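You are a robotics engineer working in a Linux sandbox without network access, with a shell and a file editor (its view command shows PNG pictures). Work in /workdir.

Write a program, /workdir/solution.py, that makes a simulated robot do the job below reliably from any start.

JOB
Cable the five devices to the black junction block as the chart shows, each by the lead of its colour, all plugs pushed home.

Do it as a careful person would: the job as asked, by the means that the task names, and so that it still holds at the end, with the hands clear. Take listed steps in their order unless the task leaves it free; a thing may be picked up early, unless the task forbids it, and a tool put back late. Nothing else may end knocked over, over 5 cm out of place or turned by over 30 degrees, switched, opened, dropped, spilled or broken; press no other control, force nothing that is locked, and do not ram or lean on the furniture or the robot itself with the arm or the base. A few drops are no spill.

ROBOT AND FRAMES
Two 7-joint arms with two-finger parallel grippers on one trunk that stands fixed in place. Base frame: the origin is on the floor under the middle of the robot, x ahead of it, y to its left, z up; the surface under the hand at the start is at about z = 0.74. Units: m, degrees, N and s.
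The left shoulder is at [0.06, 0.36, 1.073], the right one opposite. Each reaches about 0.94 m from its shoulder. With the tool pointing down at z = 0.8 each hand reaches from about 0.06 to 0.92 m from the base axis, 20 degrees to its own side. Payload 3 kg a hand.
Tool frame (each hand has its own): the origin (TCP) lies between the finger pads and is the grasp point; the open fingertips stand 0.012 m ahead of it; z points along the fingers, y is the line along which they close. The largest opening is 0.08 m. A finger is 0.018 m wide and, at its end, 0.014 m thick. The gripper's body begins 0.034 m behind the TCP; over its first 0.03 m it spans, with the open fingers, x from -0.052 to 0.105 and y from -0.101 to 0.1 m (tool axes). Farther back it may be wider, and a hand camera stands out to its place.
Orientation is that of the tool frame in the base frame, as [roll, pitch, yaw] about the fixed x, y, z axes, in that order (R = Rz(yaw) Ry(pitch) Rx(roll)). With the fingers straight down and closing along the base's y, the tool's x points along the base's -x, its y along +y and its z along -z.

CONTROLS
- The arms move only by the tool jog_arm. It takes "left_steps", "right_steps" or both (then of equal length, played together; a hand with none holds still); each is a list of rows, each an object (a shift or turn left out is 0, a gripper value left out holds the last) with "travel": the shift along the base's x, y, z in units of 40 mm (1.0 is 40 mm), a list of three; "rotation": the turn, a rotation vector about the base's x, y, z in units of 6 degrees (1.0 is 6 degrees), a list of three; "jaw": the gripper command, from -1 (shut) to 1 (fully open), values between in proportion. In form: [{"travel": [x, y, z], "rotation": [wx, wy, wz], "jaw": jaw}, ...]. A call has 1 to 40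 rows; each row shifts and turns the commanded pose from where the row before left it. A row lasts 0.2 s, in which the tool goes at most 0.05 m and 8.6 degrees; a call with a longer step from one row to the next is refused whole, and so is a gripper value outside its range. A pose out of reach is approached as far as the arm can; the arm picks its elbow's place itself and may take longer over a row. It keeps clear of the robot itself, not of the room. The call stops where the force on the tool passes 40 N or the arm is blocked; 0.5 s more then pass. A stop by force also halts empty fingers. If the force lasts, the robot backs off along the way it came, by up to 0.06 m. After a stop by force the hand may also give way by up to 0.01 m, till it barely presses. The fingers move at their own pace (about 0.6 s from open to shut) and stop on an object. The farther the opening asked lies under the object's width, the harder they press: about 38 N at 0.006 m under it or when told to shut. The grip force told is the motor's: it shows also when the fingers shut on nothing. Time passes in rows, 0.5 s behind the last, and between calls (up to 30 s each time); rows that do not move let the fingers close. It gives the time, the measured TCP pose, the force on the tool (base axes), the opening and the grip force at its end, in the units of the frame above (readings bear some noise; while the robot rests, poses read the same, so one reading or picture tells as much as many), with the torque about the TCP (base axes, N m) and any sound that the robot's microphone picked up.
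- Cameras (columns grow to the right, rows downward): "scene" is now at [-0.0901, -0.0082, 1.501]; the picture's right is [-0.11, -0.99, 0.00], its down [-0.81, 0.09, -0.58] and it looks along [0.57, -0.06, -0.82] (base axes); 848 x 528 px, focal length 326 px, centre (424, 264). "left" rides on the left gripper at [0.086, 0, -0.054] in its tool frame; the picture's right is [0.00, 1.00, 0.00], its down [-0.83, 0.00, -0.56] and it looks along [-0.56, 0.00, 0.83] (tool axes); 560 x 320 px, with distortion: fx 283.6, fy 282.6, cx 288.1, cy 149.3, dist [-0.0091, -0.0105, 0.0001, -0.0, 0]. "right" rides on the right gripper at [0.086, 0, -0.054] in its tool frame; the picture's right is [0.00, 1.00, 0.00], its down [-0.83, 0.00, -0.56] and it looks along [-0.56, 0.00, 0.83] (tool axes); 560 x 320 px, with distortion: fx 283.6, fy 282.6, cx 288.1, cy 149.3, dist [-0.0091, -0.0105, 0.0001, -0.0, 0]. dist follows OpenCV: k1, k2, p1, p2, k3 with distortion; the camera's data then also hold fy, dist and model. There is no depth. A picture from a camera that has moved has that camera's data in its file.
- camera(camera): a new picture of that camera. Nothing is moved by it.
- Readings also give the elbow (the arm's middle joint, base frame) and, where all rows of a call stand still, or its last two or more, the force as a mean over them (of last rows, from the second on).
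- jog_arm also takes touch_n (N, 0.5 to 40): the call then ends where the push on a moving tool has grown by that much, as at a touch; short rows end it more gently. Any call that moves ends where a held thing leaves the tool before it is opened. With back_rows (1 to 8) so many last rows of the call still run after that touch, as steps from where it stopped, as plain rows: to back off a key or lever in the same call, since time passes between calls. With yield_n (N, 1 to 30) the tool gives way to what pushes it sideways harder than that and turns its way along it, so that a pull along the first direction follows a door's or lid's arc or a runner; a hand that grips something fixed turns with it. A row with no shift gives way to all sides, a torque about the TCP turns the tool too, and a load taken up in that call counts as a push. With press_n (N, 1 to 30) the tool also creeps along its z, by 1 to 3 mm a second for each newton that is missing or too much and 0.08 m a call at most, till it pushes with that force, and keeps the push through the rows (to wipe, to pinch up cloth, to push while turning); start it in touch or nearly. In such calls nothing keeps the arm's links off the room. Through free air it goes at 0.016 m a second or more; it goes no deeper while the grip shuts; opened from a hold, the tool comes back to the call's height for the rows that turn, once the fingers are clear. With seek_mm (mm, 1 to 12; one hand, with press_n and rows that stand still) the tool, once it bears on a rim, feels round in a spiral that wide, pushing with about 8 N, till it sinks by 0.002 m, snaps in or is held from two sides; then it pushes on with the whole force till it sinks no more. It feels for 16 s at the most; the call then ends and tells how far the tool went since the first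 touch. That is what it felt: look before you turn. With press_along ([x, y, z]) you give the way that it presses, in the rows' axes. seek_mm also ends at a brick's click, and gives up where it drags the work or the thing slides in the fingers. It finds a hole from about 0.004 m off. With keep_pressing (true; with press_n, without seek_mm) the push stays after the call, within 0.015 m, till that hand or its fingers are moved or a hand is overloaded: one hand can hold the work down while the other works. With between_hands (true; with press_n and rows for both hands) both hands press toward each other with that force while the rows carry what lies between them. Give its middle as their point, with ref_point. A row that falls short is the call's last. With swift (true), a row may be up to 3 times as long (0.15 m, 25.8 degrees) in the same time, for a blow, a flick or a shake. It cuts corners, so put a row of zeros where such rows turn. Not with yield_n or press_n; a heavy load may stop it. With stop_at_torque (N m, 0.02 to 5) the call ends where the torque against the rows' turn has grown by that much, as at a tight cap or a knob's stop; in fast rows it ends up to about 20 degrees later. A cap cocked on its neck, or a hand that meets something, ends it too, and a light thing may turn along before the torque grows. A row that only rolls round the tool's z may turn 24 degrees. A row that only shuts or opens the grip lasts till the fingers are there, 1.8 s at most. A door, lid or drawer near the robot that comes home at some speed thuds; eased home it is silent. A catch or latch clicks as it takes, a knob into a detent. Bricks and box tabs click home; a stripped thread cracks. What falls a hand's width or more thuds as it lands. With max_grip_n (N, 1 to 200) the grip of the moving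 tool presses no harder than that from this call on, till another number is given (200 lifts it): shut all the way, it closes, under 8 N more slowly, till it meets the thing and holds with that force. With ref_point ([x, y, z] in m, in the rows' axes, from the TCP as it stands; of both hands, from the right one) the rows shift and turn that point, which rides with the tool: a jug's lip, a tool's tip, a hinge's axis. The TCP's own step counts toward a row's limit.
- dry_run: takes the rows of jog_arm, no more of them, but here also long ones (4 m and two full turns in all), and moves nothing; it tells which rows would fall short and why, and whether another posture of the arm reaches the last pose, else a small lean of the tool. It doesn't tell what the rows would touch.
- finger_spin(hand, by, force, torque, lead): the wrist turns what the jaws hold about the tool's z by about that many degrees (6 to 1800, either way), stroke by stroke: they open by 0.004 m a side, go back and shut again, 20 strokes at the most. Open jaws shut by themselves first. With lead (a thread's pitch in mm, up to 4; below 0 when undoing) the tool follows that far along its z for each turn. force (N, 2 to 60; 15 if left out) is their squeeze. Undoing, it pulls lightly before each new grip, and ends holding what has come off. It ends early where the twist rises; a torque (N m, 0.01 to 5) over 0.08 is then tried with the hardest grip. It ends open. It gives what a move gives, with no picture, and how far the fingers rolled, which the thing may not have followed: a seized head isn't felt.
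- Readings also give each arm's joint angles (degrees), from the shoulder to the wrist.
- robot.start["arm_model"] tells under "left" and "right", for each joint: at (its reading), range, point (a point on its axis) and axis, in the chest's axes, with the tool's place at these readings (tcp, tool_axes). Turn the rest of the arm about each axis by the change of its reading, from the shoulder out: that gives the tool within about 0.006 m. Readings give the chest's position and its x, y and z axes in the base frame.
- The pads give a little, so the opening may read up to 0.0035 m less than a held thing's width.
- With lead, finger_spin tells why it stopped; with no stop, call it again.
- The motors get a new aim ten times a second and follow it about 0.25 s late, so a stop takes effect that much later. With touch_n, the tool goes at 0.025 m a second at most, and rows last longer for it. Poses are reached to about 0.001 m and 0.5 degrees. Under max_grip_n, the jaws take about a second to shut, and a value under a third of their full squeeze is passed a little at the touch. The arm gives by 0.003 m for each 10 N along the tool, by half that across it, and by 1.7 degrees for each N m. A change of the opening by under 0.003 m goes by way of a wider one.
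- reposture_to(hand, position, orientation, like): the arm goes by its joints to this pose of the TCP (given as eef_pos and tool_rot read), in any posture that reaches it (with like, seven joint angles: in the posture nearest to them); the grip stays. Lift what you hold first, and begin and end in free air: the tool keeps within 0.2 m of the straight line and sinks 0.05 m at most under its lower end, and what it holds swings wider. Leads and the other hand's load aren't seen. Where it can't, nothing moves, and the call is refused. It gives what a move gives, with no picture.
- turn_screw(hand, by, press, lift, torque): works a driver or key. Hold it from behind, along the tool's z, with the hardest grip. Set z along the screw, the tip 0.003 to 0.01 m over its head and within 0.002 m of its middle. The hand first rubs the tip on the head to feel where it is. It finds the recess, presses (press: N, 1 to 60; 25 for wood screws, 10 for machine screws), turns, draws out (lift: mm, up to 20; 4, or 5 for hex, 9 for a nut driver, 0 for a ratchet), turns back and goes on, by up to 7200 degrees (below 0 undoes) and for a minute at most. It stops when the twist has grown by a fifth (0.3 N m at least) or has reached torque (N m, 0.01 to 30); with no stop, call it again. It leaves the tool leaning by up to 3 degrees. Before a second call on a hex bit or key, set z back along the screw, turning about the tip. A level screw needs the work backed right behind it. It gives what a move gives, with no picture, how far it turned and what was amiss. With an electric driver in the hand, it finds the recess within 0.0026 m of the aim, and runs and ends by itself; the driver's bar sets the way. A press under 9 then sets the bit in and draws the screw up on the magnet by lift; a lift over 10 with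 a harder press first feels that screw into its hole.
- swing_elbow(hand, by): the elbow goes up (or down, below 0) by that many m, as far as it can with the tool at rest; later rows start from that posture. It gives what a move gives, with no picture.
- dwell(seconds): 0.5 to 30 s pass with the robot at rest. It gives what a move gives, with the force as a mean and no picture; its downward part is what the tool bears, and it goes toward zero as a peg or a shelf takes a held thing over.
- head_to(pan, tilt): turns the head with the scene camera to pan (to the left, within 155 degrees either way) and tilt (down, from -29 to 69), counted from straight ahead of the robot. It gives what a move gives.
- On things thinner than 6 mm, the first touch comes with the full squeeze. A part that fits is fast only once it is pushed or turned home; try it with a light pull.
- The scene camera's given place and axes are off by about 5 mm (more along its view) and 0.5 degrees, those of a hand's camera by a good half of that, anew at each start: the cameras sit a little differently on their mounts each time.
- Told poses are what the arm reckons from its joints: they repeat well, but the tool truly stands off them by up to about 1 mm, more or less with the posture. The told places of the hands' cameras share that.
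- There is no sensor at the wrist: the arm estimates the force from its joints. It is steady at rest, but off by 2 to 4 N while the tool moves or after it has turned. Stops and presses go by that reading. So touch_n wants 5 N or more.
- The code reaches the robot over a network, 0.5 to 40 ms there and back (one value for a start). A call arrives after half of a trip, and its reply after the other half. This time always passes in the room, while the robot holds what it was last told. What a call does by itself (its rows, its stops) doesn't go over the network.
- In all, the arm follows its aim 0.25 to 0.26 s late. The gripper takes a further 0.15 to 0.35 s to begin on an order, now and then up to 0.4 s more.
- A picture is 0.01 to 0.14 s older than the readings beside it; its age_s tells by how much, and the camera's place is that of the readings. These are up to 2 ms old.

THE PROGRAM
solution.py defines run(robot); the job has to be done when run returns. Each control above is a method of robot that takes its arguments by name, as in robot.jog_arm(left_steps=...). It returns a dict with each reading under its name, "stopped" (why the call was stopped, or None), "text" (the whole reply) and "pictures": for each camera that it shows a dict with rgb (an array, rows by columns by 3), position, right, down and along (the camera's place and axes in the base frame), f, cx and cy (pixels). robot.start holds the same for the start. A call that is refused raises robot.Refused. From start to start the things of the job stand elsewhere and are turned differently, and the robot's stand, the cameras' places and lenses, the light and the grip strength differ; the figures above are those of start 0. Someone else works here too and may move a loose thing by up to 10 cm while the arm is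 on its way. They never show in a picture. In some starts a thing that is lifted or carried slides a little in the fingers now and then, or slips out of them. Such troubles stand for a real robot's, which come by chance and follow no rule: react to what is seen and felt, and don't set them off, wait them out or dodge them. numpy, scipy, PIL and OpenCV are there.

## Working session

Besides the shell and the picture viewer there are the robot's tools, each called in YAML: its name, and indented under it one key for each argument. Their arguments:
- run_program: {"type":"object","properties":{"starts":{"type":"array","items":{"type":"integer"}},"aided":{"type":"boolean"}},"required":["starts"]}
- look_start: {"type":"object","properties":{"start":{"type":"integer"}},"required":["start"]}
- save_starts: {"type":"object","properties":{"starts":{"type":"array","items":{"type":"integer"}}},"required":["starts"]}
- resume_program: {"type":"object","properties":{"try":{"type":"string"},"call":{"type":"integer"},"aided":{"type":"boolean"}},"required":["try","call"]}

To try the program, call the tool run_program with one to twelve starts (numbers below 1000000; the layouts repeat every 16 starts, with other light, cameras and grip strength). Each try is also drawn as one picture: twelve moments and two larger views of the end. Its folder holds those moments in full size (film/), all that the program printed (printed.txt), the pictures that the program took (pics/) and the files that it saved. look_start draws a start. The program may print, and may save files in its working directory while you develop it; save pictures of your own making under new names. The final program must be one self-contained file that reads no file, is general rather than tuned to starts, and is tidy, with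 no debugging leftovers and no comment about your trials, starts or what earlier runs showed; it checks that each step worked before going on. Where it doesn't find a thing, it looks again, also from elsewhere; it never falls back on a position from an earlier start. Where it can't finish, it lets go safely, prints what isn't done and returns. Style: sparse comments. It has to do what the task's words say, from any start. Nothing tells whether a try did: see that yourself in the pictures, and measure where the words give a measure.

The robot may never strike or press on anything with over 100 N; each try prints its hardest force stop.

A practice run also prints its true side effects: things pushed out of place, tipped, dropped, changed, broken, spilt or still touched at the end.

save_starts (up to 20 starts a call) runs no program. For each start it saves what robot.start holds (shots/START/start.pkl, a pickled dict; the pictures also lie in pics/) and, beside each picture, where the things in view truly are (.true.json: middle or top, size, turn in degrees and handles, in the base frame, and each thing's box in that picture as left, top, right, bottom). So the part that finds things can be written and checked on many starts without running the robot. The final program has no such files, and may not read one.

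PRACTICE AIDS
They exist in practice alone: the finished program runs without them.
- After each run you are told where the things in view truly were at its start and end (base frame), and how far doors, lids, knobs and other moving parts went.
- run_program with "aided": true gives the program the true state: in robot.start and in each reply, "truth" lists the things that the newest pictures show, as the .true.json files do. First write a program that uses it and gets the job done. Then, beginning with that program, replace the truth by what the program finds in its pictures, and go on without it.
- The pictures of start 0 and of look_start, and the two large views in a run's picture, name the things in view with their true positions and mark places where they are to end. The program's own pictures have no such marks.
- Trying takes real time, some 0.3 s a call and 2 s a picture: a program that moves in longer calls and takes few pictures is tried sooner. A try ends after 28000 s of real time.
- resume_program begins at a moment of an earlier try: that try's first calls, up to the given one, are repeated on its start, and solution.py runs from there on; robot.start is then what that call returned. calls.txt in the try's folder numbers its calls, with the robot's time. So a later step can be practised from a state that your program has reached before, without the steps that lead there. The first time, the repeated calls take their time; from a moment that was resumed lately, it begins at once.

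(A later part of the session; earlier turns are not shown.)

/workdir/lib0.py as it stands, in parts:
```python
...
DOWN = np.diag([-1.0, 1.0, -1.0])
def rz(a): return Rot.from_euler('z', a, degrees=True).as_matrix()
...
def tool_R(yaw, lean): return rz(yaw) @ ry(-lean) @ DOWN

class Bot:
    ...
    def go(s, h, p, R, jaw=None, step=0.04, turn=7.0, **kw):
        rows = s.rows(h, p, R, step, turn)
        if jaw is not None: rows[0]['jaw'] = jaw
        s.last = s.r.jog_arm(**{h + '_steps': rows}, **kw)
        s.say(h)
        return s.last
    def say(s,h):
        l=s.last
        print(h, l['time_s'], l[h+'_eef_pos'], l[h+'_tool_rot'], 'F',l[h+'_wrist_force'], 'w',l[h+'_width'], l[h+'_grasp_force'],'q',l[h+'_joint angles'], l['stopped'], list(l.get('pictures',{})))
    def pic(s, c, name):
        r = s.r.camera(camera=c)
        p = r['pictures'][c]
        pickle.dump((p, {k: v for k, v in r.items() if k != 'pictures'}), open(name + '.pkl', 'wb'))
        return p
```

run_program:
  starts: [0]

```text
start 0: the program ran to its end; ended at 7 s after 66 calls; force stops 0; side effects: none; picture: runs/007_start0/film.png
truly, at the start (base frame, m): orange lead middle [0.429, 0.075, 0.743]; orange plug middle [0.422, 0.347, 0.747], turned -179.0 degrees; orange plug middle [0.435, -0.197, 0.747], turned -179.0 degrees; green lead middle [0.309, -0.09, 0.743]; green plug middle [0.297, 0.182, 0.747], turned -177.0 degrees; green plug middle [0.322, -0.361, 0.747], turned -177.0 degrees; purple lead middle [0.377, 0.017, 0.743]; purple plug middle [0.376, 0.289, 0.747], turned -180.0 degrees; purple plug middle [0.379, -0.255, 0.747], turned -180.0 degrees; yellow lead middle [0.485, 0.113, 0.743]; yellow plug middle [0.495, 0.384, 0.747], turned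 178.0 degrees; yellow plug middle [0.474, -0.159, 0.747], turned 178.0 degrees; black lead middle [0.34, 0.029, 0.743]; black plug middle [0.341, 0.301, 0.747], turned 180.0 degrees; black plug middle [0.34, -0.243, 0.747], turned 180.0 degrees; cabling chart middle [0.809, 0.095, 0.918], turned -83.0 degrees
truly, at the end (base frame, m): orange lead middle [0.429, 0.075, 0.743]; orange plug middle [0.422, 0.347, 0.747], turned -179.0 degrees; orange plug middle [0.435, -0.197, 0.747], turned -179.0 degrees; green lead middle [0.309, -0.09, 0.743]; green plug middle [0.297, 0.182, 0.747], turned -177.0 degrees; green plug middle [0.322, -0.361, 0.747], turned -177.0 degrees; purple lead middle [0.377, 0.017, 0.743]; purple plug middle [0.376, 0.289, 0.747], turned -180.0 degrees; purple plug middle [0.379, -0.255, 0.747], turned -180.0 degrees; yellow lead middle [0.485, 0.113, 0.743]; yellow plug middle [0.495, 0.384, 0.747], turned 178.0 degrees; yellow plug middle [0.474, -0.159, 0.747], turned 178.0 degrees; black lead middle [0.34, 0.029, 0.743]; black plug middle [0.341, 0.301, 0.747], turned 180.0 degrees; black plug middle [0.34, -0.243, 0.747], turned 180.0 degrees
t 0.34 0.1 90 0.1 0.34 every row is in reach
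right 0.34 0.25 90 0.1 0.37 every row is in reach
right 0.34 0.4 90 0.1 1.26 right hand would fall short: row 1 (row 1: the arm would meet the other arm; short by 0.039 m and 4.0 degrees; another posture of the arm reaches the last pose)
right 0.34 0.55 90 0.38 2.07 right hand would fall short: row 1, 2, 3, 4, 5, 6, 7 (row 1: the arm would meet the other arm; short by 0.2 m and 17.0 degrees; no clear posture reaches the last pose from here)
right 0.34 0.5 70 0.38 2.57 right hand would fall short: row 1, 2, 3, 4, 5, 6, 7 (row 1: the arm would meet the other arm; short by 0.147 m and 10.0 degrees; no clear posture reaches the last pose from here)
right 0.34 -0.2 -90 0.1 0.36 every row is in reach
right 0.34 -0.35 -90 0.1 0.27 every row is in reach
right 0.34 -0.5 -90 -0.35 1.34 every row is in reach
right 0.4 0.1 90 0.1 0.37 every row is in reach
right 0.4 0.25 90 0.1 0.29 every row is in reach
right 0.4 0.4 90 0.1 1.25 right hand would fall short: row 1, 2 (row 1: the arm is stretched; short by 0.045 m and 4.0 degrees; another posture of the arm reaches the last pose)
right 0.4 0.55 90 0.38 2.42 right hand would fall short: row 1, 2, 3, 4, 5, 6, 7 (row 1: the arm is stretched; short by 0.2 m and 17.0 degrees; no clear posture reaches the last pose from here)
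right 0.4 0.5 70 0.38 2.22 right hand would fall short: row 1, 2, 3, 4, 5, 6, 7 (row 1: the arm is stretched; short by 0.146 m and 9.0 degrees; no clear posture reaches the last pose from here)
right 0.4 -0.2 -90 0.1 0.37 every row is in reach
right 0.4 -0.35 -90 0.1 0.38 every row is in reach
right 0.4 -0.5 -90 -0.35 1.14 every row is in reach
right 0.46 0.1 90 0.1 0.27 every row is in reach
right 0.46 0.25 90 0.1 0.30 every row is in reach
right 0.46 0.4 90 0.1 1.49 right hand would fall short: row 1, 2, 3 (row 1: the arm is stretched; short by 0.073 m and 7.0 degrees; another posture of the arm reaches the last pose)
right 0.46 0.55 90 0.38 1.91 right hand would fall short: row 1, 2, 3, 4, 5, 6, 7 (row 1: the arm is stretched; short by 0.227 m and 19.0 degrees; no clear posture reaches the last pose from here)
right 0.46 0.5 70 0.38 1.71 right hand would fall short: row 1, 2, 3, 4, 5, 6, 7 (row 1: the arm is stretched; short by 0.176 m and 12.0 degrees; no clear posture reaches the last pose from here)
right 0.46 -0.2 -90 0.1 0.27 every row is in reach
right 0.46 -0.35 -90 0.1 1.04 every row is in reach
right 0.46 -0.5 -90 -0.35 0.28 every row is in reach
```

```bash
cd /workdir; ls runs; cut -c1-330 $(ls -d runs/* | tail -1)/printed.txt
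```

```text
002_start1
003_start0
004_start0
005_start0
006_start0
007_start0
right 2.8 [0.4496, -0.5502, 1.08] [179.8, 0.0, 180.0] F [1.3, -1.1, -1.3] w 0.0799 0.0 q [-1.2, -21.9, -23.1, 138.4, -9.3, 62.3, -18.5] None []
left 5.7 [0.4509, 0.5493, 1.0802] [-179.9, 0.1, -180.0] F [2.2, -0.7, 1.2] w 0.0799 0.1 q [-8.6, -20.9, -16.1, 138.5, -6.3, 61.7, -20.7] None []
{'stopped': None, 'text': 'every row is in reach', 'every row is in reach': '', 'pictures': {}}
left 0.28 0.1 90 0.1 1.44 every row is in reach
left 0.28 0.25 90 0.1 0.24 every row is in reach
left 0.28 0.4 90 0.1 1.60 left hand would fall short: row 2, 3, 4, 5, 6 (row 2: joint 2, 4 at its end (1 is at the shoulder); short by 0.124 m and 17.0 degrees; another posture of the arm reaches the last pose)
left 0.28 0.55 90 0.38 1.32 every row is in reach
left 0.28 0.5 70 0.38 1.67 left hand would fall short: row 2, 3, 4, 5, 6, 7 (row 2: the arm would meet the robot's body; short by 0.102 m and 14.0 degrees; another posture of the arm reaches the last pose)
left 0.28 -0.2 -90 0.1 0.39 every row is in reach
left 0.28 -0.35 -90 0.1 0.35 every row is in reach
left 0.28 -0.5 -90 -0.35 2.56 left hand would fall short: row 1, 2, 3, 4, 5, 6, 7 (row 1: the arm would meet the other arm; short by 0.12 m and 10.0 degrees; another posture of the arm reaches the last pose)
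left 0.34 0.1 90 0.1 0.45 every row is in reach
left 0.34 0.25 90 0.1 0.35 every row is in reach
left 0.34 0.4 90 0.1 0.27 every row is in reach
left 0.34 0.55 90 0.38 1.13 every row is in reach
left 0.34 0.5 70 0.38 0.97 every row is in reach
left 0.34 -0.2 -90 0.1 0.30 every row is in reach
left 0.34 -0.35 -90 0.1 0.41 every row is in reach
left 0.34 -0.5 -90 -0.35 2.64 left hand would fall short: row 1, 2, 3, 4, 5, 6, 7 (row 1: the arm would meet the other arm; short by 0.144 m and 12.0 degrees; another posture of the arm reaches the last pose)
left 0.4 0.1 90 0.1 0.30 every row is in reach
left 0.4 0.25 90 0.1 0.29 every row is in reach
left 0.4 0.4 90 0.1 0.34 every row is in reach
left 0.4 0.55 90 0.38 0.43 every row is in reach
left 0.4 0.5 70 0.38 1.16 every row is in reach
left 0.4 -0.2 -90 0.1 0.40 every row is in reach
left 0.4 -0.35 -90 0.1 0.33 every row is in reach
left 0.4 -0.5 -90 -0.35 2.75 left hand would fall short: row 1, 2, 3, 4, 5, 6, 7 (row 1: the arm is stretched; short by 0.148 m and 12.0 degrees; another posture of the arm reaches the last pose)
left 0.46 0.1 90 0.1 0.31 every row is in reach
left 0.46 0.25 90 0.1 0.38 every row is in reach
left 0.46 0.4 90 0.1 1.14 every row is in reach
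left 0.46 0.55 90 0.38 0.43 every row is in reach
left 0.46 0.5 70 0.38 0.42 every row is in reach
left 0.46 -0.2 -90 0.1 0.32 every row is in reach
left 0.46 -0.35 -90 0.1 1.09 left hand would fall short: row 1 (row 1: the arm is stretched; short by 0.024 m and 2.0 degrees; another posture of the arm reaches the last pose)
left 0.46 -0.5 -90 -0.35 1.96 left hand would fall short: row 1, 2, 3, 4, 5, 6, 7 (row 1: the arm is stretched; short by 0.176 m and 15.0 degrees; another posture of the arm reaches the last pose)
right 0.28 0.1 90 0.1 0.24 every row is in reach
right 0.28 0.25 90 0.1 0.28 every row is in reach
right 0.28 0.4 90 0.1 0.51 every row is in reach
right 0.28 0.55 90 0.38 2.15 right hand would fall short: row 1, 2, 3, 4, 5, 6, 7 (row 1: the arm would meet the other arm; short by 0.182 m and 15.0 degrees; no clear posture reaches the last pose from here)
right 0.28 0.5 70 0.38 2.08 right hand would fall short: row 1, 2, 3, 4, 5, 6, 7 (row 1: the arm is stretched; short by 0.105 m and 6.0 degrees; no clear posture reaches the last pose from here)
right 0.28 -0.2 -90 0.1 0.29 every row is in reach
right 0.28 -0.35 -90 0.1 1.54 right hand would fall short: row 2, 3, 4, 5 (row 2: joint 2, 4 at its end (1 is at the shoulder); short by 0.126 m and 18.0 degrees; another posture of the arm reaches the last pose)
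right 0.28 -0.5 -90 -0.35 0.84 right hand would fall short: row 2, 3, 4, 5 (row 2: joint 2, 4 at its end (1 is at the shoulder); short by 0.082 m and 12.0 degrees; another posture of the arm reaches the last pose)
right 0.34 0.1 90 0.1 0.34 every row is in reach
right 0.34 0.25 90 0.1 0.37 every row is in reach
right 0.34 0.4 90 0.1 1.26 right hand would fall short: row 1 (row 1: the arm would meet the other arm; short by 0.039 m and 4.0 degrees; another posture of the arm reaches the last pose)
right 0.34 0.55 90 0.38 2.07 right hand would fall short: row 1, 2, 3, 4, 5, 6, 7 (row 1: the arm would meet the other arm; short by 0.2 m and 17.0 degrees; no clear posture reaches the last pose from here)
right 0.34 0.5 70 0.38 2.57 right hand would fall short: row 1, 2, 3, 4, 5, 6, 7 (row 1: the arm would meet the other arm; short by 0.147 m and 10.0 degrees; no clear posture reaches the last pose from here)
right 0.34 -0.2 -90 0.1 0.36 every row is in reach
right 0.34 -0.35 -90 0.1 0.27 every row is in reach
right 0.34 -0.5 -90 -0.35 1.34 every row is in reach
right 0.4 0.1 90 0.1 0.37 every row is in reach
right 0.4 0.25 90 0.1 0.29 every row is in reach
right 0.4 0.4 90 0.1 1.25 right hand would fall short: row 1, 2 (row 1: the arm is stretched; short by 0.045 m and 4.0 degrees; another posture of the arm reaches the last pose)
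right 0.4 0.55 90 0.38 2.42 right hand would fall short: row 1, 2, 3, 4, 5, 6, 7 (row 1: the arm is stretched; short by 0.2 m and 17.0 degrees; no clear posture reaches the last pose from here)
right 0.4 0.5 70 0.38 2.22 right hand would fall short: row 1, 2, 3, 4, 5, 6, 7 (row 1: the arm is stretched; short by 0.146 m and 9.0 degrees; no clear posture reaches the last pose from here)
right 0.4 -0.2 -90 0.1 0.37 every row is in reach
right 0.4 -0.35 -90 0.1 0.38 every row is in reach
right 0.4 -0.5 -90 -0.35 1.14 every row is in reach
right 0.46 0.1 90 0.1 0.27 every row is in reach
right 0.46 0.25 90 0.1 0.30 every row is in reach
right 0.46 0.4 90 0.1 1.49 right hand would fall short: row 1, 2, 3 (row 1: the arm is stretched; short by 0.073 m and 7.0 degrees; another posture of the arm reaches the last pose)
right 0.46 0.55 90 0.38 1.91 right hand would fall short: row 1, 2, 3, 4, 5, 6, 7 (row 1: the arm is stretched; short by 0.227 m and 19.0 degrees; no clear posture reaches the last pose from here)
right 0.46 0.5 70 0.38 1.71 right hand would fall short: row 1, 2, 3, 4, 5, 6, 7 (row 1: the arm is stretched; short by 0.176 m and 12.0 degrees; no clear posture reaches the last pose from here)
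right 0.46 -0.2 -90 0.1 0.27 every row is in reach
right 0.46 -0.35 -90 0.1 1.04 every row is in reach
right 0.46 -0.5 -90 -0.35 0.28 every row is in reach
```

```bash
cd /workdir; cat lib0.py > solution.py; cat >> solution.py <<'EOF'

def run(robot):
    b = Bot(robot)
    b.go('left', [0.45, 0.5, 1.08], DOWN)
    h='right'; lean=20
    yaw=-90
    d=rz(yaw)[:,0]
    g=np.array([0.379,-0.255,0.7552])-0.008*d
    R=tool_R(yaw,lean)
    b.go(h, g+[0,0,0.08], R, jaw=-0.3)
    b.go(h, g, R, step=0.01,touch_n=8)
    b.last=robot.jog_arm(right_steps=[dict(jaw=-1)]); b.say(h)
    b.go(h, g+[0,0,0.06], R, step=0.02)
    R=tool_R(0,lean)
    home=np.array([0.5293,-0.0905,0.782+0.0077])
    b.say=lambda h:None
    def st(tag):
        r=b.last
        print('  ',tag,np.round((np.array(r['right_eef_pos'])-home)*1000,1),r['right_wrist_force'],r['right_width'],r.get('heard'),r['stopped'])
    def pull():
        for i in range(12):
            r=b.last=robot.jog_arm(right_steps=[dict(travel=[-0.0375,0,0]),{},{}])
            if verbose: st('pull')
            if r['right_eef_pos'][0]<home[0]-0.008: break
    verbose=True
    for dy,dz,dyaw,dp in [(0,0,0,0),(1.5,0,0,0),(-2.5,0,0,0),(0,1.5,0,0),(0,-1.5,0,0),(0,2.5,0,0),(0,-2.5,0,0),(3.5,0,0,0),(0,4,0,0),(0,0,5,0),(0,0,0,5),(0,0,0,-5),(0,0,0,10),(0,0,10,0)]:
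        print('offset',dy,dz,dyaw,dp)
        Rr=tool_R(dyaw,lean+dp)
        tip=np.array([0.036,0,-0.0077])
        p=home+tip+[-0.018,dy/1000,dz/1000]-Rr@R.T@tip
        b.go(h,p,Rr,step=0.02); b.go(h,p,Rr); st('pre')
        b.last=robot.jog_arm(right_steps=[dict(travel=(Rr@R.T@[0.075,0,0]).tolist())]*9,touch_n=20); st('push')
        if not b.last.get('heard'):
            b.go(h,p+[0.004,0,0],Rr); st('back')
            b.last=robot.jog_arm(right_steps=[{}]*5,press_n=18,seek_mm=6,press_along=[1,0,0]); st('seek')
            print([l for l in b.last['text'].split('\n') if not l.startswith(('left_','right_','chest','head'))])
        pull(); verbose=False
    b.pic(h,'p')
    print([t for t in b.r.camera(camera='scene').get('truth',[]) if 'purple' in t['name']])
EOF
```

```text
(no output)
```

run_program:
  starts: [0]
  aided: true

```text
start 0: the program ran to its end; ended at 201 s after 142 calls; force stops 0; side effects: io purple lead b is still touched; picture: runs/008_start0/film.png
truly, at the start (base frame, m): orange lead middle [0.429, 0.075, 0.743]; orange plug middle [0.422, 0.347, 0.747], turned -179.0 degrees; orange plug middle [0.435, -0.197, 0.747], turned -179.0 degrees; green lead middle [0.309, -0.09, 0.743]; green plug middle [0.297, 0.182, 0.747], turned -177.0 degrees; green plug middle [0.322, -0.361, 0.747], turned -177.0 degrees; purple lead middle [0.377, 0.017, 0.743]; purple plug middle [0.376, 0.289, 0.747], turned -180.0 degrees; purple plug middle [0.379, -0.255, 0.747], turned -180.0 degrees; yellow lead middle [0.485, 0.113, 0.743]; yellow plug middle [0.495, 0.384, 0.747], turned 178.0 degrees; yellow plug middle [0.474, -0.159, 0.747], turned 178.0 degrees; black lead middle [0.34, 0.029, 0.743]; black plug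 middle [0.341, 0.301, 0.747], turned 180.0 degrees; black plug middle [0.34, -0.243, 0.747], turned 180.0 degrees; cabling chart middle [0.809, 0.095, 0.918], turned -83.0 degrees
truly, at the end (base frame, m): orange lead middle [0.429, 0.075, 0.743]; orange plug middle [0.422, 0.347, 0.747], turned -179.0 degrees; orange plug middle [0.435, -0.197, 0.747], turned -179.0 degrees; green lead middle [0.309, -0.09, 0.743]; green plug middle [0.297, 0.182, 0.747], turned -177.0 degrees; green plug middle [0.322, -0.361, 0.747], turned -177.0 degrees; purple lead middle [0.388, 0.072, 0.753]; purple plug middle [0.374, 0.334, 0.748], turned 175.0 degrees; purple plug middle [0.528, -0.095, 0.783], turned -80.0 degrees; yellow lead middle [0.485, 0.113, 0.743]; yellow plug middle [0.495, 0.384, 0.747], turned 178.0 degrees; yellow plug middle [0.474, -0.159, 0.747], turned 178.0 degrees; black lead middle [0.34, 0.029, 0.743]; black plug middle [0.341, 0.301, 0.748], turned 180.0 degrees; black plug middle [0.339, -0.243, 0.748], turned 180.0 degrees; cabling chart middle [0.809, 0.095, 0.918], turned -83.0 degrees
 much as was asked; the commanded pose now lies on the row's line, as far along as the tool got
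offset 0 0 0 -5
   pre [-17.    0.3   3.1] [1.8, -0.6, 0.0] 0.0137 None None
   push [0.9 0.2 1.5] [-1.4, -1.8, 0.0] 0.0137 snap stopped in row 9 (right hand): the force on the tool changed by as much as was asked; the commanded pose now lies on the row's line, as far along as the tool got
offset 0 0 0 10
   pre [-18.5  -0.4  -6.4] [1.7, -1.1, -1.0] 0.0137 None None
   push [-4.3 -0.3 -6. ] [1.5, 3.3, -2.4] 0.0137 None stopped in row 8 (right hand): the force on the tool changed by as much as was asked; the commanded pose now lies on the row's line, as far along as the tool got
   back [-15.5   0.2  -4.1] [1.2, 2.6, 1.5] 0.0137 None None
   seek [-5.  -1.  -2.9] [-2.6, 2.3, -0.8] 0.0137 None stopped in row 5 (right hand): it sank and bears again, or is held from two sides; the commanded pose is now the measured one
['time_s: 185.2', "right joints allow a turn about the tool's z of: [160.0, -340.0]", 'the right tool went since the first touch: [0.0025, -0.0009, 0.0029]', 'stopped in row 5 (right hand): it sank and bears again, or is held from two sides; the commanded pose is now the measured one']
offset 0 0 10 0
   pre [-16.7  -5.8  -0.1] [-2.0, 1.2, -0.2] 0.0137 None None
   push [-8.9 -3.6  0.2] [-1.0, 0.0, 2.3] 0.0137 None stopped in row 7 (right hand): the force on the tool changed by as much as was asked; the commanded pose now lies on the row's line, as far along as the tool got
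   back [-12.1  -6.9   0.1] [0.0, 0.5, 1.1] 0.0137 None None
   seek [-3.3 -6.2  2.4] [1.0, 1.0, -0.1] 0.0137 None stopped in row 5 (right hand): it sank and bears again, or is held from two sides; the commanded pose is now the measured one
['time_s: 196.6', "right joints allow a turn about the tool's z of: [150.0, -290.0]", 'the right tool went since the first touch: [0.0057, 0.0007, 0.0025]', 'stopped in row 5 (right hand): it sank and bears again, or is held from two sides; the commanded pose is now the measured one']
[{'name': 'purple lead', 'centre': [0.388, 0.072, 0.753], 'corners': [[0.43, -0.091, 0.77], [0.502, -0.1, 0.785], [0.371, 0.308, 0.747], [0.371, 0.308, 0.747]], 'top_z': 0.785}, {'name': 'purple plug', 'centre': [0.374, 0.334, 0.748], 'size': [0.015, 0.015, 0.056], 'yaw': 175.0, 'tilt': 90, 'foot_top_z': [0.739, 0.756]}, {'name': 'purple plug', 'centre': [0.528, -0.095, 0.783], 'size': [0.015, 0.015, 0.056], 'yaw': -80.0, 'tilt': 87, 'foot_top_z': [0.773, 0.793]}]
```

```bash
cd /workdir; cut -c1-420 $(ls -d runs/* | tail -1)/printed.txt
```

```text
left 2.0 [0.45, 0.5007, 1.079] [-179.8, 0.2, 179.9] F [1.5, -0.5, 1.2] w 0.0799 0.1 q [-6.1, -24.3, -12.9, 141.9, -5.6, 61.8, -15.3] None []
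right 7.7 [0.3789, -0.2462, 0.8349] [179.9, 20.3, 89.9] F [-0.7, -0.4, 2.2] w 0.0278 0.0 q [124.4, 51.1, -79.3, 157.1, 55.4, 44.5, 82.1] None []
right 11.4 [0.3791, -0.2468, 0.7546] [-180.0, 19.9, 90.1] F [2.1, -0.5, -1.6] w 0.0278 0.0 q [108.5, 52.8, -58.5, 152.1, 68.3, 34.7, 76.8] None []
right 12.5 [0.3791, -0.2468, 0.7546] [-180.0, 19.9, 90.1] F [2.0, 0.7, -2.5] w 0.0137 38.1 q [108.5, 52.8, -58.4, 152.1, 68.3, 34.7, 76.8] None []
right 13.8 [0.3793, -0.2476, 0.8152] [-180.0, 19.9, 90.1] F [1.2, 1.7, -2.5] w 0.0137 37.7 q [119.9, 49.1, -73.9, 156.6, 57.2, 40.4, 81.5] None []
offset 0 0 0 0
   pre [-18.2  -0.3  -0. ] [1.8, -2.1, -2.0] 0.0137 None None
   push [ 0.  -0.4 -0.3] [-0.8, 3.6, -4.3] 0.0137 snap stopped in row 9 (right hand): the force on the tool changed by as much as was asked; the commanded pose now lies on the row's line, as far along as the tool got
   pull [-0.1 -0.4 -0.1] [1.0, 0.6, -4.3] 0.0137 None None
   pull [-0.2 -0.3 -0.1] [2.5, 0.7, -2.5] 0.0137 None None
   pull [-1.7 -0.3  0.1] [7.1, -0.5, -2.7] 0.0137 None None
   pull [-2.9 -0.6  0.2] [8.5, 2.4, -4.3] 0.0137 None None
   pull [-4.7 -0.4  0.3] [7.7, 1.9, -1.8] 0.0137 None None
   pull [-8.8 -0.3  0.2] [-1.2, 1.0, -0.1] 0.0137 None None
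offset 1.5 0 0 0
   pre [-18.6   1.6  -0.1] [0.1, 2.6, -0.1] 0.0137 None None
   push [-1.   0.  -0.4] [-5.6, -3.2, 0.6] 0.0137 snap stopped in row 9 (right hand): the force on the tool changed by as much as was asked; the commanded pose now lies on the row's line, as far along as the tool got
offset -2.5 0 0 0
   pre [-17.8  -2.1  -0.2] [-1.5, -1.5, -1.5] 0.0137 None None
   push [-11.1  -2.8  -0.7] [-1.4, -0.6, 2.3] 0.0137 None stopped in row 6 (right hand): the force on the tool changed by as much as was asked; the commanded pose now lies on the row's line, as far along as the tool got
   back [-12.7  -2.5   0.5] [2.4, 1.1, 1.2] 0.0137 None None
   seek [-0.5 -0.4  0.8] [1.5, -0.5, -1.0] 0.0137 snap stopped in row 5 (right hand): it sank and bears again, or is held from two sides; the commanded pose is now the measured one
['time_s: 46.5', "right joints allow a turn about the tool's z of: [140.0, -300.0]", 'the right tool went since the first touch: [0.0072, 0.0002, 0.0005]', 'heard: snap', 'stopped in row 5 (right hand): it sank and bears again, or is held from two sides; the commanded pose is now the measured one']
offset 0 1.5 0 0
   pre [-18.9   0.4   1.4] [1.2, -0.9, 1.3] 0.0137 None None
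   push [0.3 0.  0.6] [-0.6, -0.1, 0.0] 0.0137 snap stopped in row 9 (right hand): the force on the tool changed by as much as was asked; the commanded pose now lies on the row's line, as far along as the tool got
offset 0 -1.5 0 0
   pre [-17.9   0.   -1.6] [0.1, 1.1, -1.3] 0.0134 None None
   push [-0.2  0.1 -0.9] [-1.7, 0.8, 2.1] 0.0137 snap stopped in row 9 (right hand): the force on the tool changed by as much as was asked; the commanded pose now lies on the row's line, as far along as the tool got
offset 0 2.5 0 0
   pre [-18.3  -0.9   2.9] [1.4, -0.8, -1.3] 0.0137 None None
   push [-9.8 -0.1  1.9] [-3.3, 1.8, -0.3] 0.0137 None stopped in row 7 (right hand): the force on the tool changed by as much as was asked; the commanded pose now lies on the row's line, as far along as the tool got
   back [-13.   -0.3   3.1] [-1.3, 0.8, -0.7] 0.0137 None None
   seek [ 0.2 -0.8  0.1] [-1.0, -0.2, 1.2] 0.0137 snap stopped in row 5 (right hand): it sank and bears again, or is held from two sides; the commanded pose is now the measured one
['time_s: 85.6', "right joints allow a turn about the tool's z of: [140.0, -300.0]", 'the right tool went since the first touch: [0.0099, -0.0006, -0.0027]', 'heard: snap', 'stopped in row 5 (right hand): it sank and bears again, or is held from two sides; the commanded pose is now the measured one']
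offset 0 -2.5 0 0
   pre [-18.3  -0.5  -2.9] [-1.8, 3.2, 1.1] 0.0137 None None
   push [-0.3 -0.2 -1.5] [1.0, -0.8, -0.7] 0.0137 snap stopped in row 9 (right hand): the force on the tool changed by as much as was asked; the commanded pose now lies on the row's line, as far along as the tool got
offset 3.5 0 0 0
   pre [-17.8   3.9   0.4] [-0.7, -2.9, 0.1] 0.0137 None None
   push [-9.8  4.1 -0.2] [-3.0, 1.2, -1.2] 0.0137 None stopped in row 7 (right hand): the force on the tool changed by as much as was asked; the commanded pose now lies on the row's line, as far along as the tool got
   back [-13.    3.4   0.5] [1.3, -0.6, 0.3] 0.0137 None None
   seek [ 0.1 -0.2 -0.6] [1.2, -0.9, 0.0] 0.0137 snap stopped in row 5 (right hand): it sank and bears again, or is held from two sides; the commanded pose is now the measured one
['time_s: 113.3', "right joints allow a turn about the tool's z of: [140.0, -300.0]", 'the right tool went since the first touch: [0.0098, -0.0033, -0.0007]', 'heard: snap', 'stopped in row 5 (right hand): it sank and bears again, or is held from two sides; the commanded pose is now the measured one']
offset 0 4 0 0
   pre [-18.    0.    4.2] [0.8, 0.9, 0.6] 0.0137 None None
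   push [-9.5 -0.1  3. ] [-2.1, -1.3, -1.0] 0.0137 None stopped in row 7 (right hand): the force on the tool changed by as much as was asked; the commanded pose now lies on the row's line, as far along as the tool got
   back [-13.1   0.1   4.6] [0.6, -0.6, -2.1] 0.0137 None None
   seek [ 0.2 -0.3  0.4] [0.7, -0.4, -1.0] 0.0137 snap stopped in row 5 (right hand): it sank and bears again, or is held from two sides; the commanded pose is now the measured one
['time_s: 131.3', "right joints allow a turn about the tool's z of: [130.0, -300.0]", 'the right tool went since the first touch: [0.0101, 0.0002, -0.0037]', 'heard: snap', 'stopped in row 5 (right hand): it sank and bears again, or is held from two sides; the commanded pose is now the measured one']
offset 0 0 5 0
   pre [-17.2  -3.   -0.4] [-0.1, -1.3, -0.3] 0.0137 None None
   push [-0.1 -2.4 -0.2] [-1.2, 1.0, -0.6] 0.0137 snap stopped in row 9 (right hand): the force on the tool changed by as much as was asked; the commanded pose now lies on the row's line, as far along as the tool got
offset 0 0 0 5
   pre [-18.1   0.1  -3.2] [-1.3, 1.2, -1.6] 0.0137 None None
   push [-0.9 -0.1 -2.4] [1.4, -1.7, -1.4] 0.0137 snap stopped in row 9 (right hand): the force on the tool changed by as much as was asked; the commanded pose now lies on the row's line, as far along as the tool got
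offset 0 0 0 -5
   pre [-17.    0.3   3.1] [1.8, -0.6, 0.0] 0.0137 None None
   push [0.9 0.2 1.5] [-1.4, -1.8, 0.0] 0.0137 snap stopped in row 9 (right hand): the force on the tool changed by as much as was asked; the commanded pose now lies on the row's line, as far along as the tool got
offset 0 0 0 10
   pre [-18.5  -0.4  -6.4] [1.7, -1.1, -1.0] 0.0137 None None
   push [-4.3 -0.3 -6. ] [1.5, 3.3, -2.4] 0.0137 None stopped in row 8 (right hand): the force on the tool changed by as much as was asked; the commanded pose now lies on the row's line, as far along as the tool got
   back [-15.5   0.2  -4.1] [1.2, 2.6, 1.5] 0.0137 None None
   seek [-5.  -1.  -2.9] [-2.6, 2.3, -0.8] 0.0137 None stopped in row 5 (right hand): it sank and bears again, or is held from two sides; the commanded pose is now the measured one
['time_s: 185.2', "right joints allow a turn about the tool's z of: [160.0, -340.0]", 'the right tool went since the first touch: [0.0025, -0.0009, 0.0029]', 'stopped in row 5 (right hand): it sank and bears again, or is held from two sides; the commanded pose is now the measured one']
offset 0 0 10 0
   pre [-16.7  -5.8  -0.1] [-2.0, 1.2, -0.2] 0.0137 None None
   push [-8.9 -3.6  0.2] [-1.0, 0.0, 2.3] 0.0137 None stopped in row 7 (right hand): the force on the tool changed by as much as was asked; the commanded pose now lies on the row's line, as far along as the tool got
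   back [-12.1  -6.9   0.1] [0.0, 0.5, 1.1] 0.0137 None None
   seek [-3.3 -6.2  2.4] [1.0, 1.0, -0.1] 0.0137 None stopped in row 5 (right hand): it sank and bears again, or is held from two sides; the commanded pose is now the measured one
['time_s: 196.6', "right joints allow a turn about the tool's z of: [150.0, -290.0]", 'the right tool went since the first touch: [0.0057, 0.0007, 0.0025]', 'stopped in row 5 (right hand): it sank and bears again, or is held from two sides; the commanded pose is now the measured one']
[{'name': 'purple lead', 'centre': [0.388, 0.072, 0.753], 'corners': [[0.43, -0.091, 0.77], [0.502, -0.1, 0.785], [0.371, 0.308, 0.747], [0.371, 0.308, 0.747]], 'top_z': 0.785}, {'name': 'purple plug', 'centre': [0.374, 0.334, 0.748], 'size': [0.015, 0.015, 0.056], 'yaw': 175.0, 'tilt': 90, 'foot_top_z': [0.739, 0.756]}, {'name': 'purple plug', 'centre': [0.528, -0.095, 0.783], 'size': [0.015, 0.015, 0.056], 'yaw': -
```

```bash
cd /workdir; mkdir -p src; cat > src/a_geom.py <<'EOF'
import itertools

import cv2
import numpy as np
from scipy import ndimage, optimize
from scipy.spatial.transform import Rotation

TABLE = 0.74
UP = np.array([0.0, 0.0, 1.0])
HANDS = ("left", "right")
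SIDE = {"left": 1, "right": -1}
OTHER = {"left": "right", "right": "left"}


def unit(v):
    return np.asarray(v, float) / np.linalg.norm(v)


def heading(yaw):
    return np.array([np.cos(np.radians(yaw)), np.sin(np.radians(yaw)), 0.0])


def yaw_of(v):
    return float(np.degrees(np.arctan2(v[1], v[0])))


def wrap(angle):
    return (angle + 180.0) % 360.0 - 180.0


def tool_rot(yaw, lean):
    """Fingers down and leaning toward `yaw`, with the camera behind them."""
    return Rotation.from_euler("ZY", [yaw, -lean], degrees=True).as_matrix() @ np.diag([-1.0, 1.0, -1.0])


class View:
    """A picture with its camera."""

    def __init__(self, pic):
        self.rgb = np.ascontiguousarray(pic["rgb"])
        self.pos = np.array(pic["position"], float)
        self.axes = np.array([pic["right"], pic["down"], pic["along"]], float)
        self.focal = np.array([pic["f"], pic.get("fy", pic["f"])], float)
        self.centre = np.array([pic["cx"], pic["cy"]], float)
        self.k = np.array(pic.get("dist", [0.0, 0.0]), float)[:2]
        self.hidden = np.zeros(self.rgb.shape[:2], np.uint8)

    def stretch(self, xy):
        r2 = np.minimum((xy ** 2).sum(-1, keepdims=True), 2.5)
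        return 1 + self.k[0] * r2 + self.k[1] * r2 ** 2

    def project(self, points):
        c = (np.asarray(points) - self.pos) @ self.axes.T
        xy = c[..., :2] / np.maximum(c[..., 2:], 1e-4)
        return xy * self.stretch(xy) * self.focal + self.centre

    def ray(self, uv):
        seen = xy = (np.asarray(uv, float) - self.centre) / self.focal
        for _ in range(4):
            xy = seen / self.stretch(xy)
        return unit(np.append(xy, 1.0) @ self.axes)

    def sample(self, points):
        """Colours at a grid of points, and which of them the picture shows."""
        uv = self.project(points).astype(np.float32)
        rgb = cv2.remap(self.rgb, uv, None, cv2.INTER_LINEAR, borderMode=cv2.BORDER_REPLICATE)
        hidden = cv2.remap(self.hidden, uv, None, cv2.INTER_NEAREST, borderValue=1)
        return rgb.astype(np.float32), hidden == 0


def grid(origin, down, right, rows, cols):
    """Points of a plane: origin + rows[i] * down + cols[j] * right."""
    return origin + np.asarray(rows)[:, None, None] * down + np.asarray(cols)[None, :, None] * right


def disc(size):
    return cv2.getStructuringElement(cv2.MORPH_ELLIPSE, (size, size))


def box_mean(image, r0, r1, c0, c1):
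    """At each pixel, the mean over rows r0..r1 and columns c0..c1 counted from it."""
    mean = cv2.blur(image, (c1 - c0 + 1, r1 - r0 + 1), borderType=cv2.BORDER_REPLICATE)
    return ndimage.shift(mean, (-((r0 + r1 + 1) // 2), -((c0 + c1 + 1) // 2)), order=0, mode="nearest")
EOF
cat > t_jb.py <<'EOF'
exec(open('src/a_geom.py').read())
import pickle,time
def find_block(view):
    best=(0,None,None)
    step=0.004
    rows,cols=np.arange(0.3,0.95,step),np.arange(-0.55,0.55,step)
    for yaw in range(-12,13,3):
        pts=grid(TABLE*UP,heading(yaw),heading(yaw+90),rows,cols)
        rgb,_=view.sample(pts)
        v=np.log(rgb.max(2)+12)
        dark=np.maximum(box_mean(v,1,8,-26,26),box_mean(v,22,30,-22,22))
        score=np.minimum.reduce([box_mean(v,-4,-2,-26,26),box_mean(v,-16,-2,-26,26),box_mean(v,0,4,31,34)+0.2,box_mean(v,0,4,-34,-31)+0.2])-dark
        i=np.unravel_index(score.argmax(),score.shape)
        if score[i]>best[0]: best=(score[i],pts[i],yaw)
    return best
ims=[]
for s in range(16):
    v=View(pickle.load(open(f'shots/{s}/start.pkl','rb'))['pictures']['scene'])
    t=time.time();b=find_block(v);print(s,b,time.time()-t)
    rgb,_=v.sample(grid(b[1],-heading(b[2]),-heading(b[2]+90),np.arange(-0.2,0.1,0.002),np.arange(-0.36,0.46,0.002)))
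    rgb=rgb.astype(np.uint8);cv2.circle(rgb,(180,100),2,(255,0,255),-1)
    ims.append(rgb)
cv2.imwrite('tmp/a.png',np.vstack([np.hstack(ims[i:i+4]) for i in range(0,16,4)])[:,:,::-1])
EOF
python3 t_jb.py
```

```text
0 (np.float32(0.7058618), array([0.54105636, 0.0704132 , 0.74      ]), 3) 0.06705927848815918
1 (np.float32(0.7496023), array([0.54379481, 0.09458965, 0.74      ]), 3) 0.06189584732055664
2 (np.float32(0.7729454), array([0.57761807, 0.01579145, 0.74      ]), -3) 0.06283140182495117
3 (np.float32(0.72638655), array([0.88739683, 0.5002428 , 0.74      ]), -3) 0.059746742248535156
4 (np.float32(0.67992496), array([0.64613592, 0.10032135, 0.74      ]), -3) 0.06018781661987305
5 (np.float32(0.7270417), array([0.53727118, 0.06620934, 0.74      ]), 3) 0.06060457229614258
6 (np.float32(0.9360132), array([0.92906772, 0.30178995, 0.74      ]), -3) 0.06313538551330566
7 (np.float32(0.74465513), array([ 0.55189688, -0.00835685,  0.74      ]), 6) 0.061194419860839844
8 (np.float32(0.84772754), array([ 0.54143202, -0.01467545,  0.74      ]), -6) 0.06275296211242676
9 (np.float32(0.71905756), array([0.53535312, 0.05005037, 0.74      ]), -3) 0.0642232894897461
10 (np.float32(0.73561907), array([0.54862671, 0.07882092, 0.74      ]), 3) 0.06350231170654297
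11 (np.float32(0.7665005), array([ 0.552, -0.022,  0.74 ]), 0) 0.06289148330688477
12 (np.float32(0.65059996), array([0.65225785, 0.01215319, 0.74      ]), 3) 0.06250166893005371
13 (np.float32(0.72545624), array([ 0.596, -0.054,  0.74 ]), 0) 0.06295585632324219
14 (np.float32(0.7383628), array([0.55239489, 0.0069196 , 0.74      ]), 3) 0.06173563003540039
15 (np.float32(0.864028), array([0.55197621, 0.01490863, 0.74      ]), 3) 0.0605931282043457
```

View /workdir/tmp/a.png

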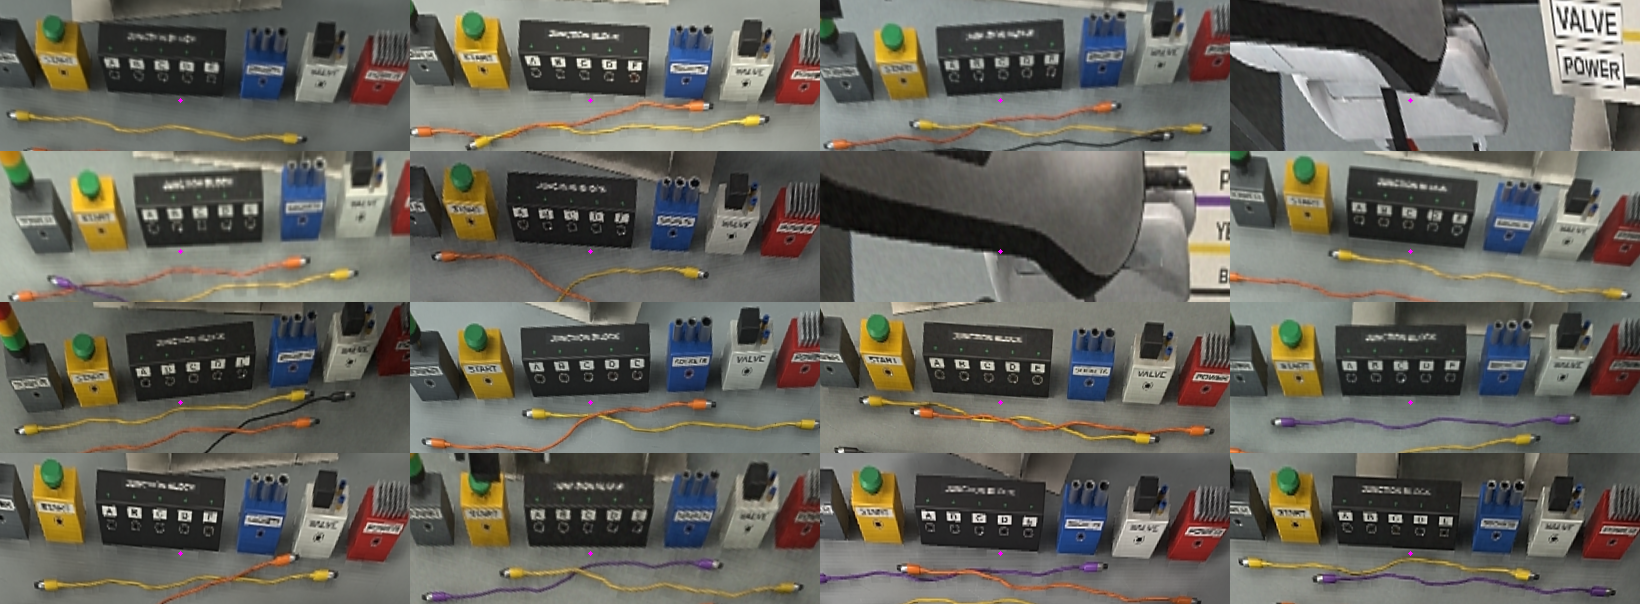

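```bash
cd /workdir; cat > t_jb.py <<'EOF'
exec(open('src/a_geom.py').read())
import pickle,time
def L(run,n): return pickle.load(open(f'runs/{run}/{n}.pkl','rb'))[0]
out=[]
for n,y,x in [('s3',0.102,0.5545),('s1',0.35,0.553),('s5',-0.2,0.550)]:
    v=View(L('003_start0',n))
    rgb,_=v.sample(grid(np.array([x,y,0.782]),-UP,-heading(90),np.arange(-0.05,0.05,0.00025),np.arange(-0.16,0.16,0.00025)))
    rgb=rgb.astype(np.uint8)
    for k in range(0,400,40): rgb[k,::8]=(255,0,255)
    for k in range(0,1280,40): rgb[::8,k]=(255,0,255)
    out.append(rgb)
cv2.imwrite('tmp/a.png',np.vstack(out)[:,:,::-1])
PITCH=0.046
def find_block(view):
    best=(0,None,None)
    step=PITCH/16
    rows,cols=np.arange(0.35,0.9,step),np.arange(-0.5,0.5,step)
    for yaw in np.arange(-15,15.1,1.5):
        pts=grid((TABLE+0.066)*UP,heading(yaw),heading(yaw+90),rows,cols)
        v=np.log(view.sample(pts)[0].mean(2)+20)
        label,gap=box_mean(v,-2,2,-4,4),box_mean(v,-2,2,-1,1)
        step_up=[np.roll(label,16*k,1)-np.maximum(np.roll(gap,16*k-8,1),np.roll(gap,16*k+8,1)) for k in range(-2,3)]
        score=np.mean(step_up,0)+np.min(step_up,0)
        i=np.unravel_index(score.argmax(),score.shape)
        if score[i]>best[0]: best=(score[i],pts[i],yaw)
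    return best
for s in range(16):
    v=View(pickle.load(open(f'shots/{s}/start.pkl','rb'))['pictures']['scene'])
    t=time.time();b=find_block(v);print(s,b,time.time()-t)
EOF
python3 t_jb.py
```

```text
0 (np.float32(2.103015), array([0.548375, 0.100875, 0.806   ]), np.float64(0.0)) 0.18383169174194336
1 (np.float32(1.9207138), array([0.557  , 0.10375, 0.806  ]), np.float64(0.0)) 0.16875481605529785
2 (np.float32(1.3079331), array([0.59151654, 0.00711153, 0.806     ]), np.float64(1.5)) 0.1692640781402588
3 (np.float32(1.9516218), array([0.56270004, 0.10055469, 0.806     ]), np.float64(-1.5)) 0.1672954559326172
4 (np.float32(1.539022), array([0.65475, 0.052  , 0.806  ]), np.float64(0.0)) 0.16500568389892578
5 (np.float32(2.058561), array([0.548375, 0.100875, 0.806   ]), np.float64(0.0)) 0.16564273834228516
6 (np.float32(1.396877), array([ 0.554125, -0.048625,  0.806   ]), np.float64(0.0)) 0.16894841194152832
7 (np.float32(1.4812852), array([5.65800924e-01, 6.86176671e-04, 8.06000000e-01]), np.float64(1.5)) 0.1768798828125
8 (np.float32(1.9092528), array([ 0.548375, -0.042875,  0.806   ]), np.float64(0.0)) 0.18491816520690918
9 (np.float32(1.6506222), array([0.54690005, 0.0463247 , 0.806     ]), np.float64(-1.5)) 0.18781638145446777
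10 (np.float32(1.9065453), array([0.559875, 0.098   , 0.806   ]), np.float64(0.0)) 0.15796446800231934
11 (np.float32(2.041715), array([ 0.56275 , -0.002625,  0.806   ]), np.float64(0.0)) 0.1564490795135498
12 (np.float32(2.0063827), array([0.6592124 , 0.05201165, 0.806     ]), np.float64(-1.5)) 0.16950273513793945
13 (np.float32(1.7511541), array([ 0.60875 , -0.048625,  0.806   ]), np.float64(0.0)) 0.17987585067749023
14 (np.float32(2.2418356), array([0.559875, 0.049125, 0.806   ]), np.float64(0.0)) 0.1813640594482422
15 (np.float32(2.092454), array([0.559875, 0.043375, 0.806   ]), np.float64(0.0)) 0.17359662055969238
```

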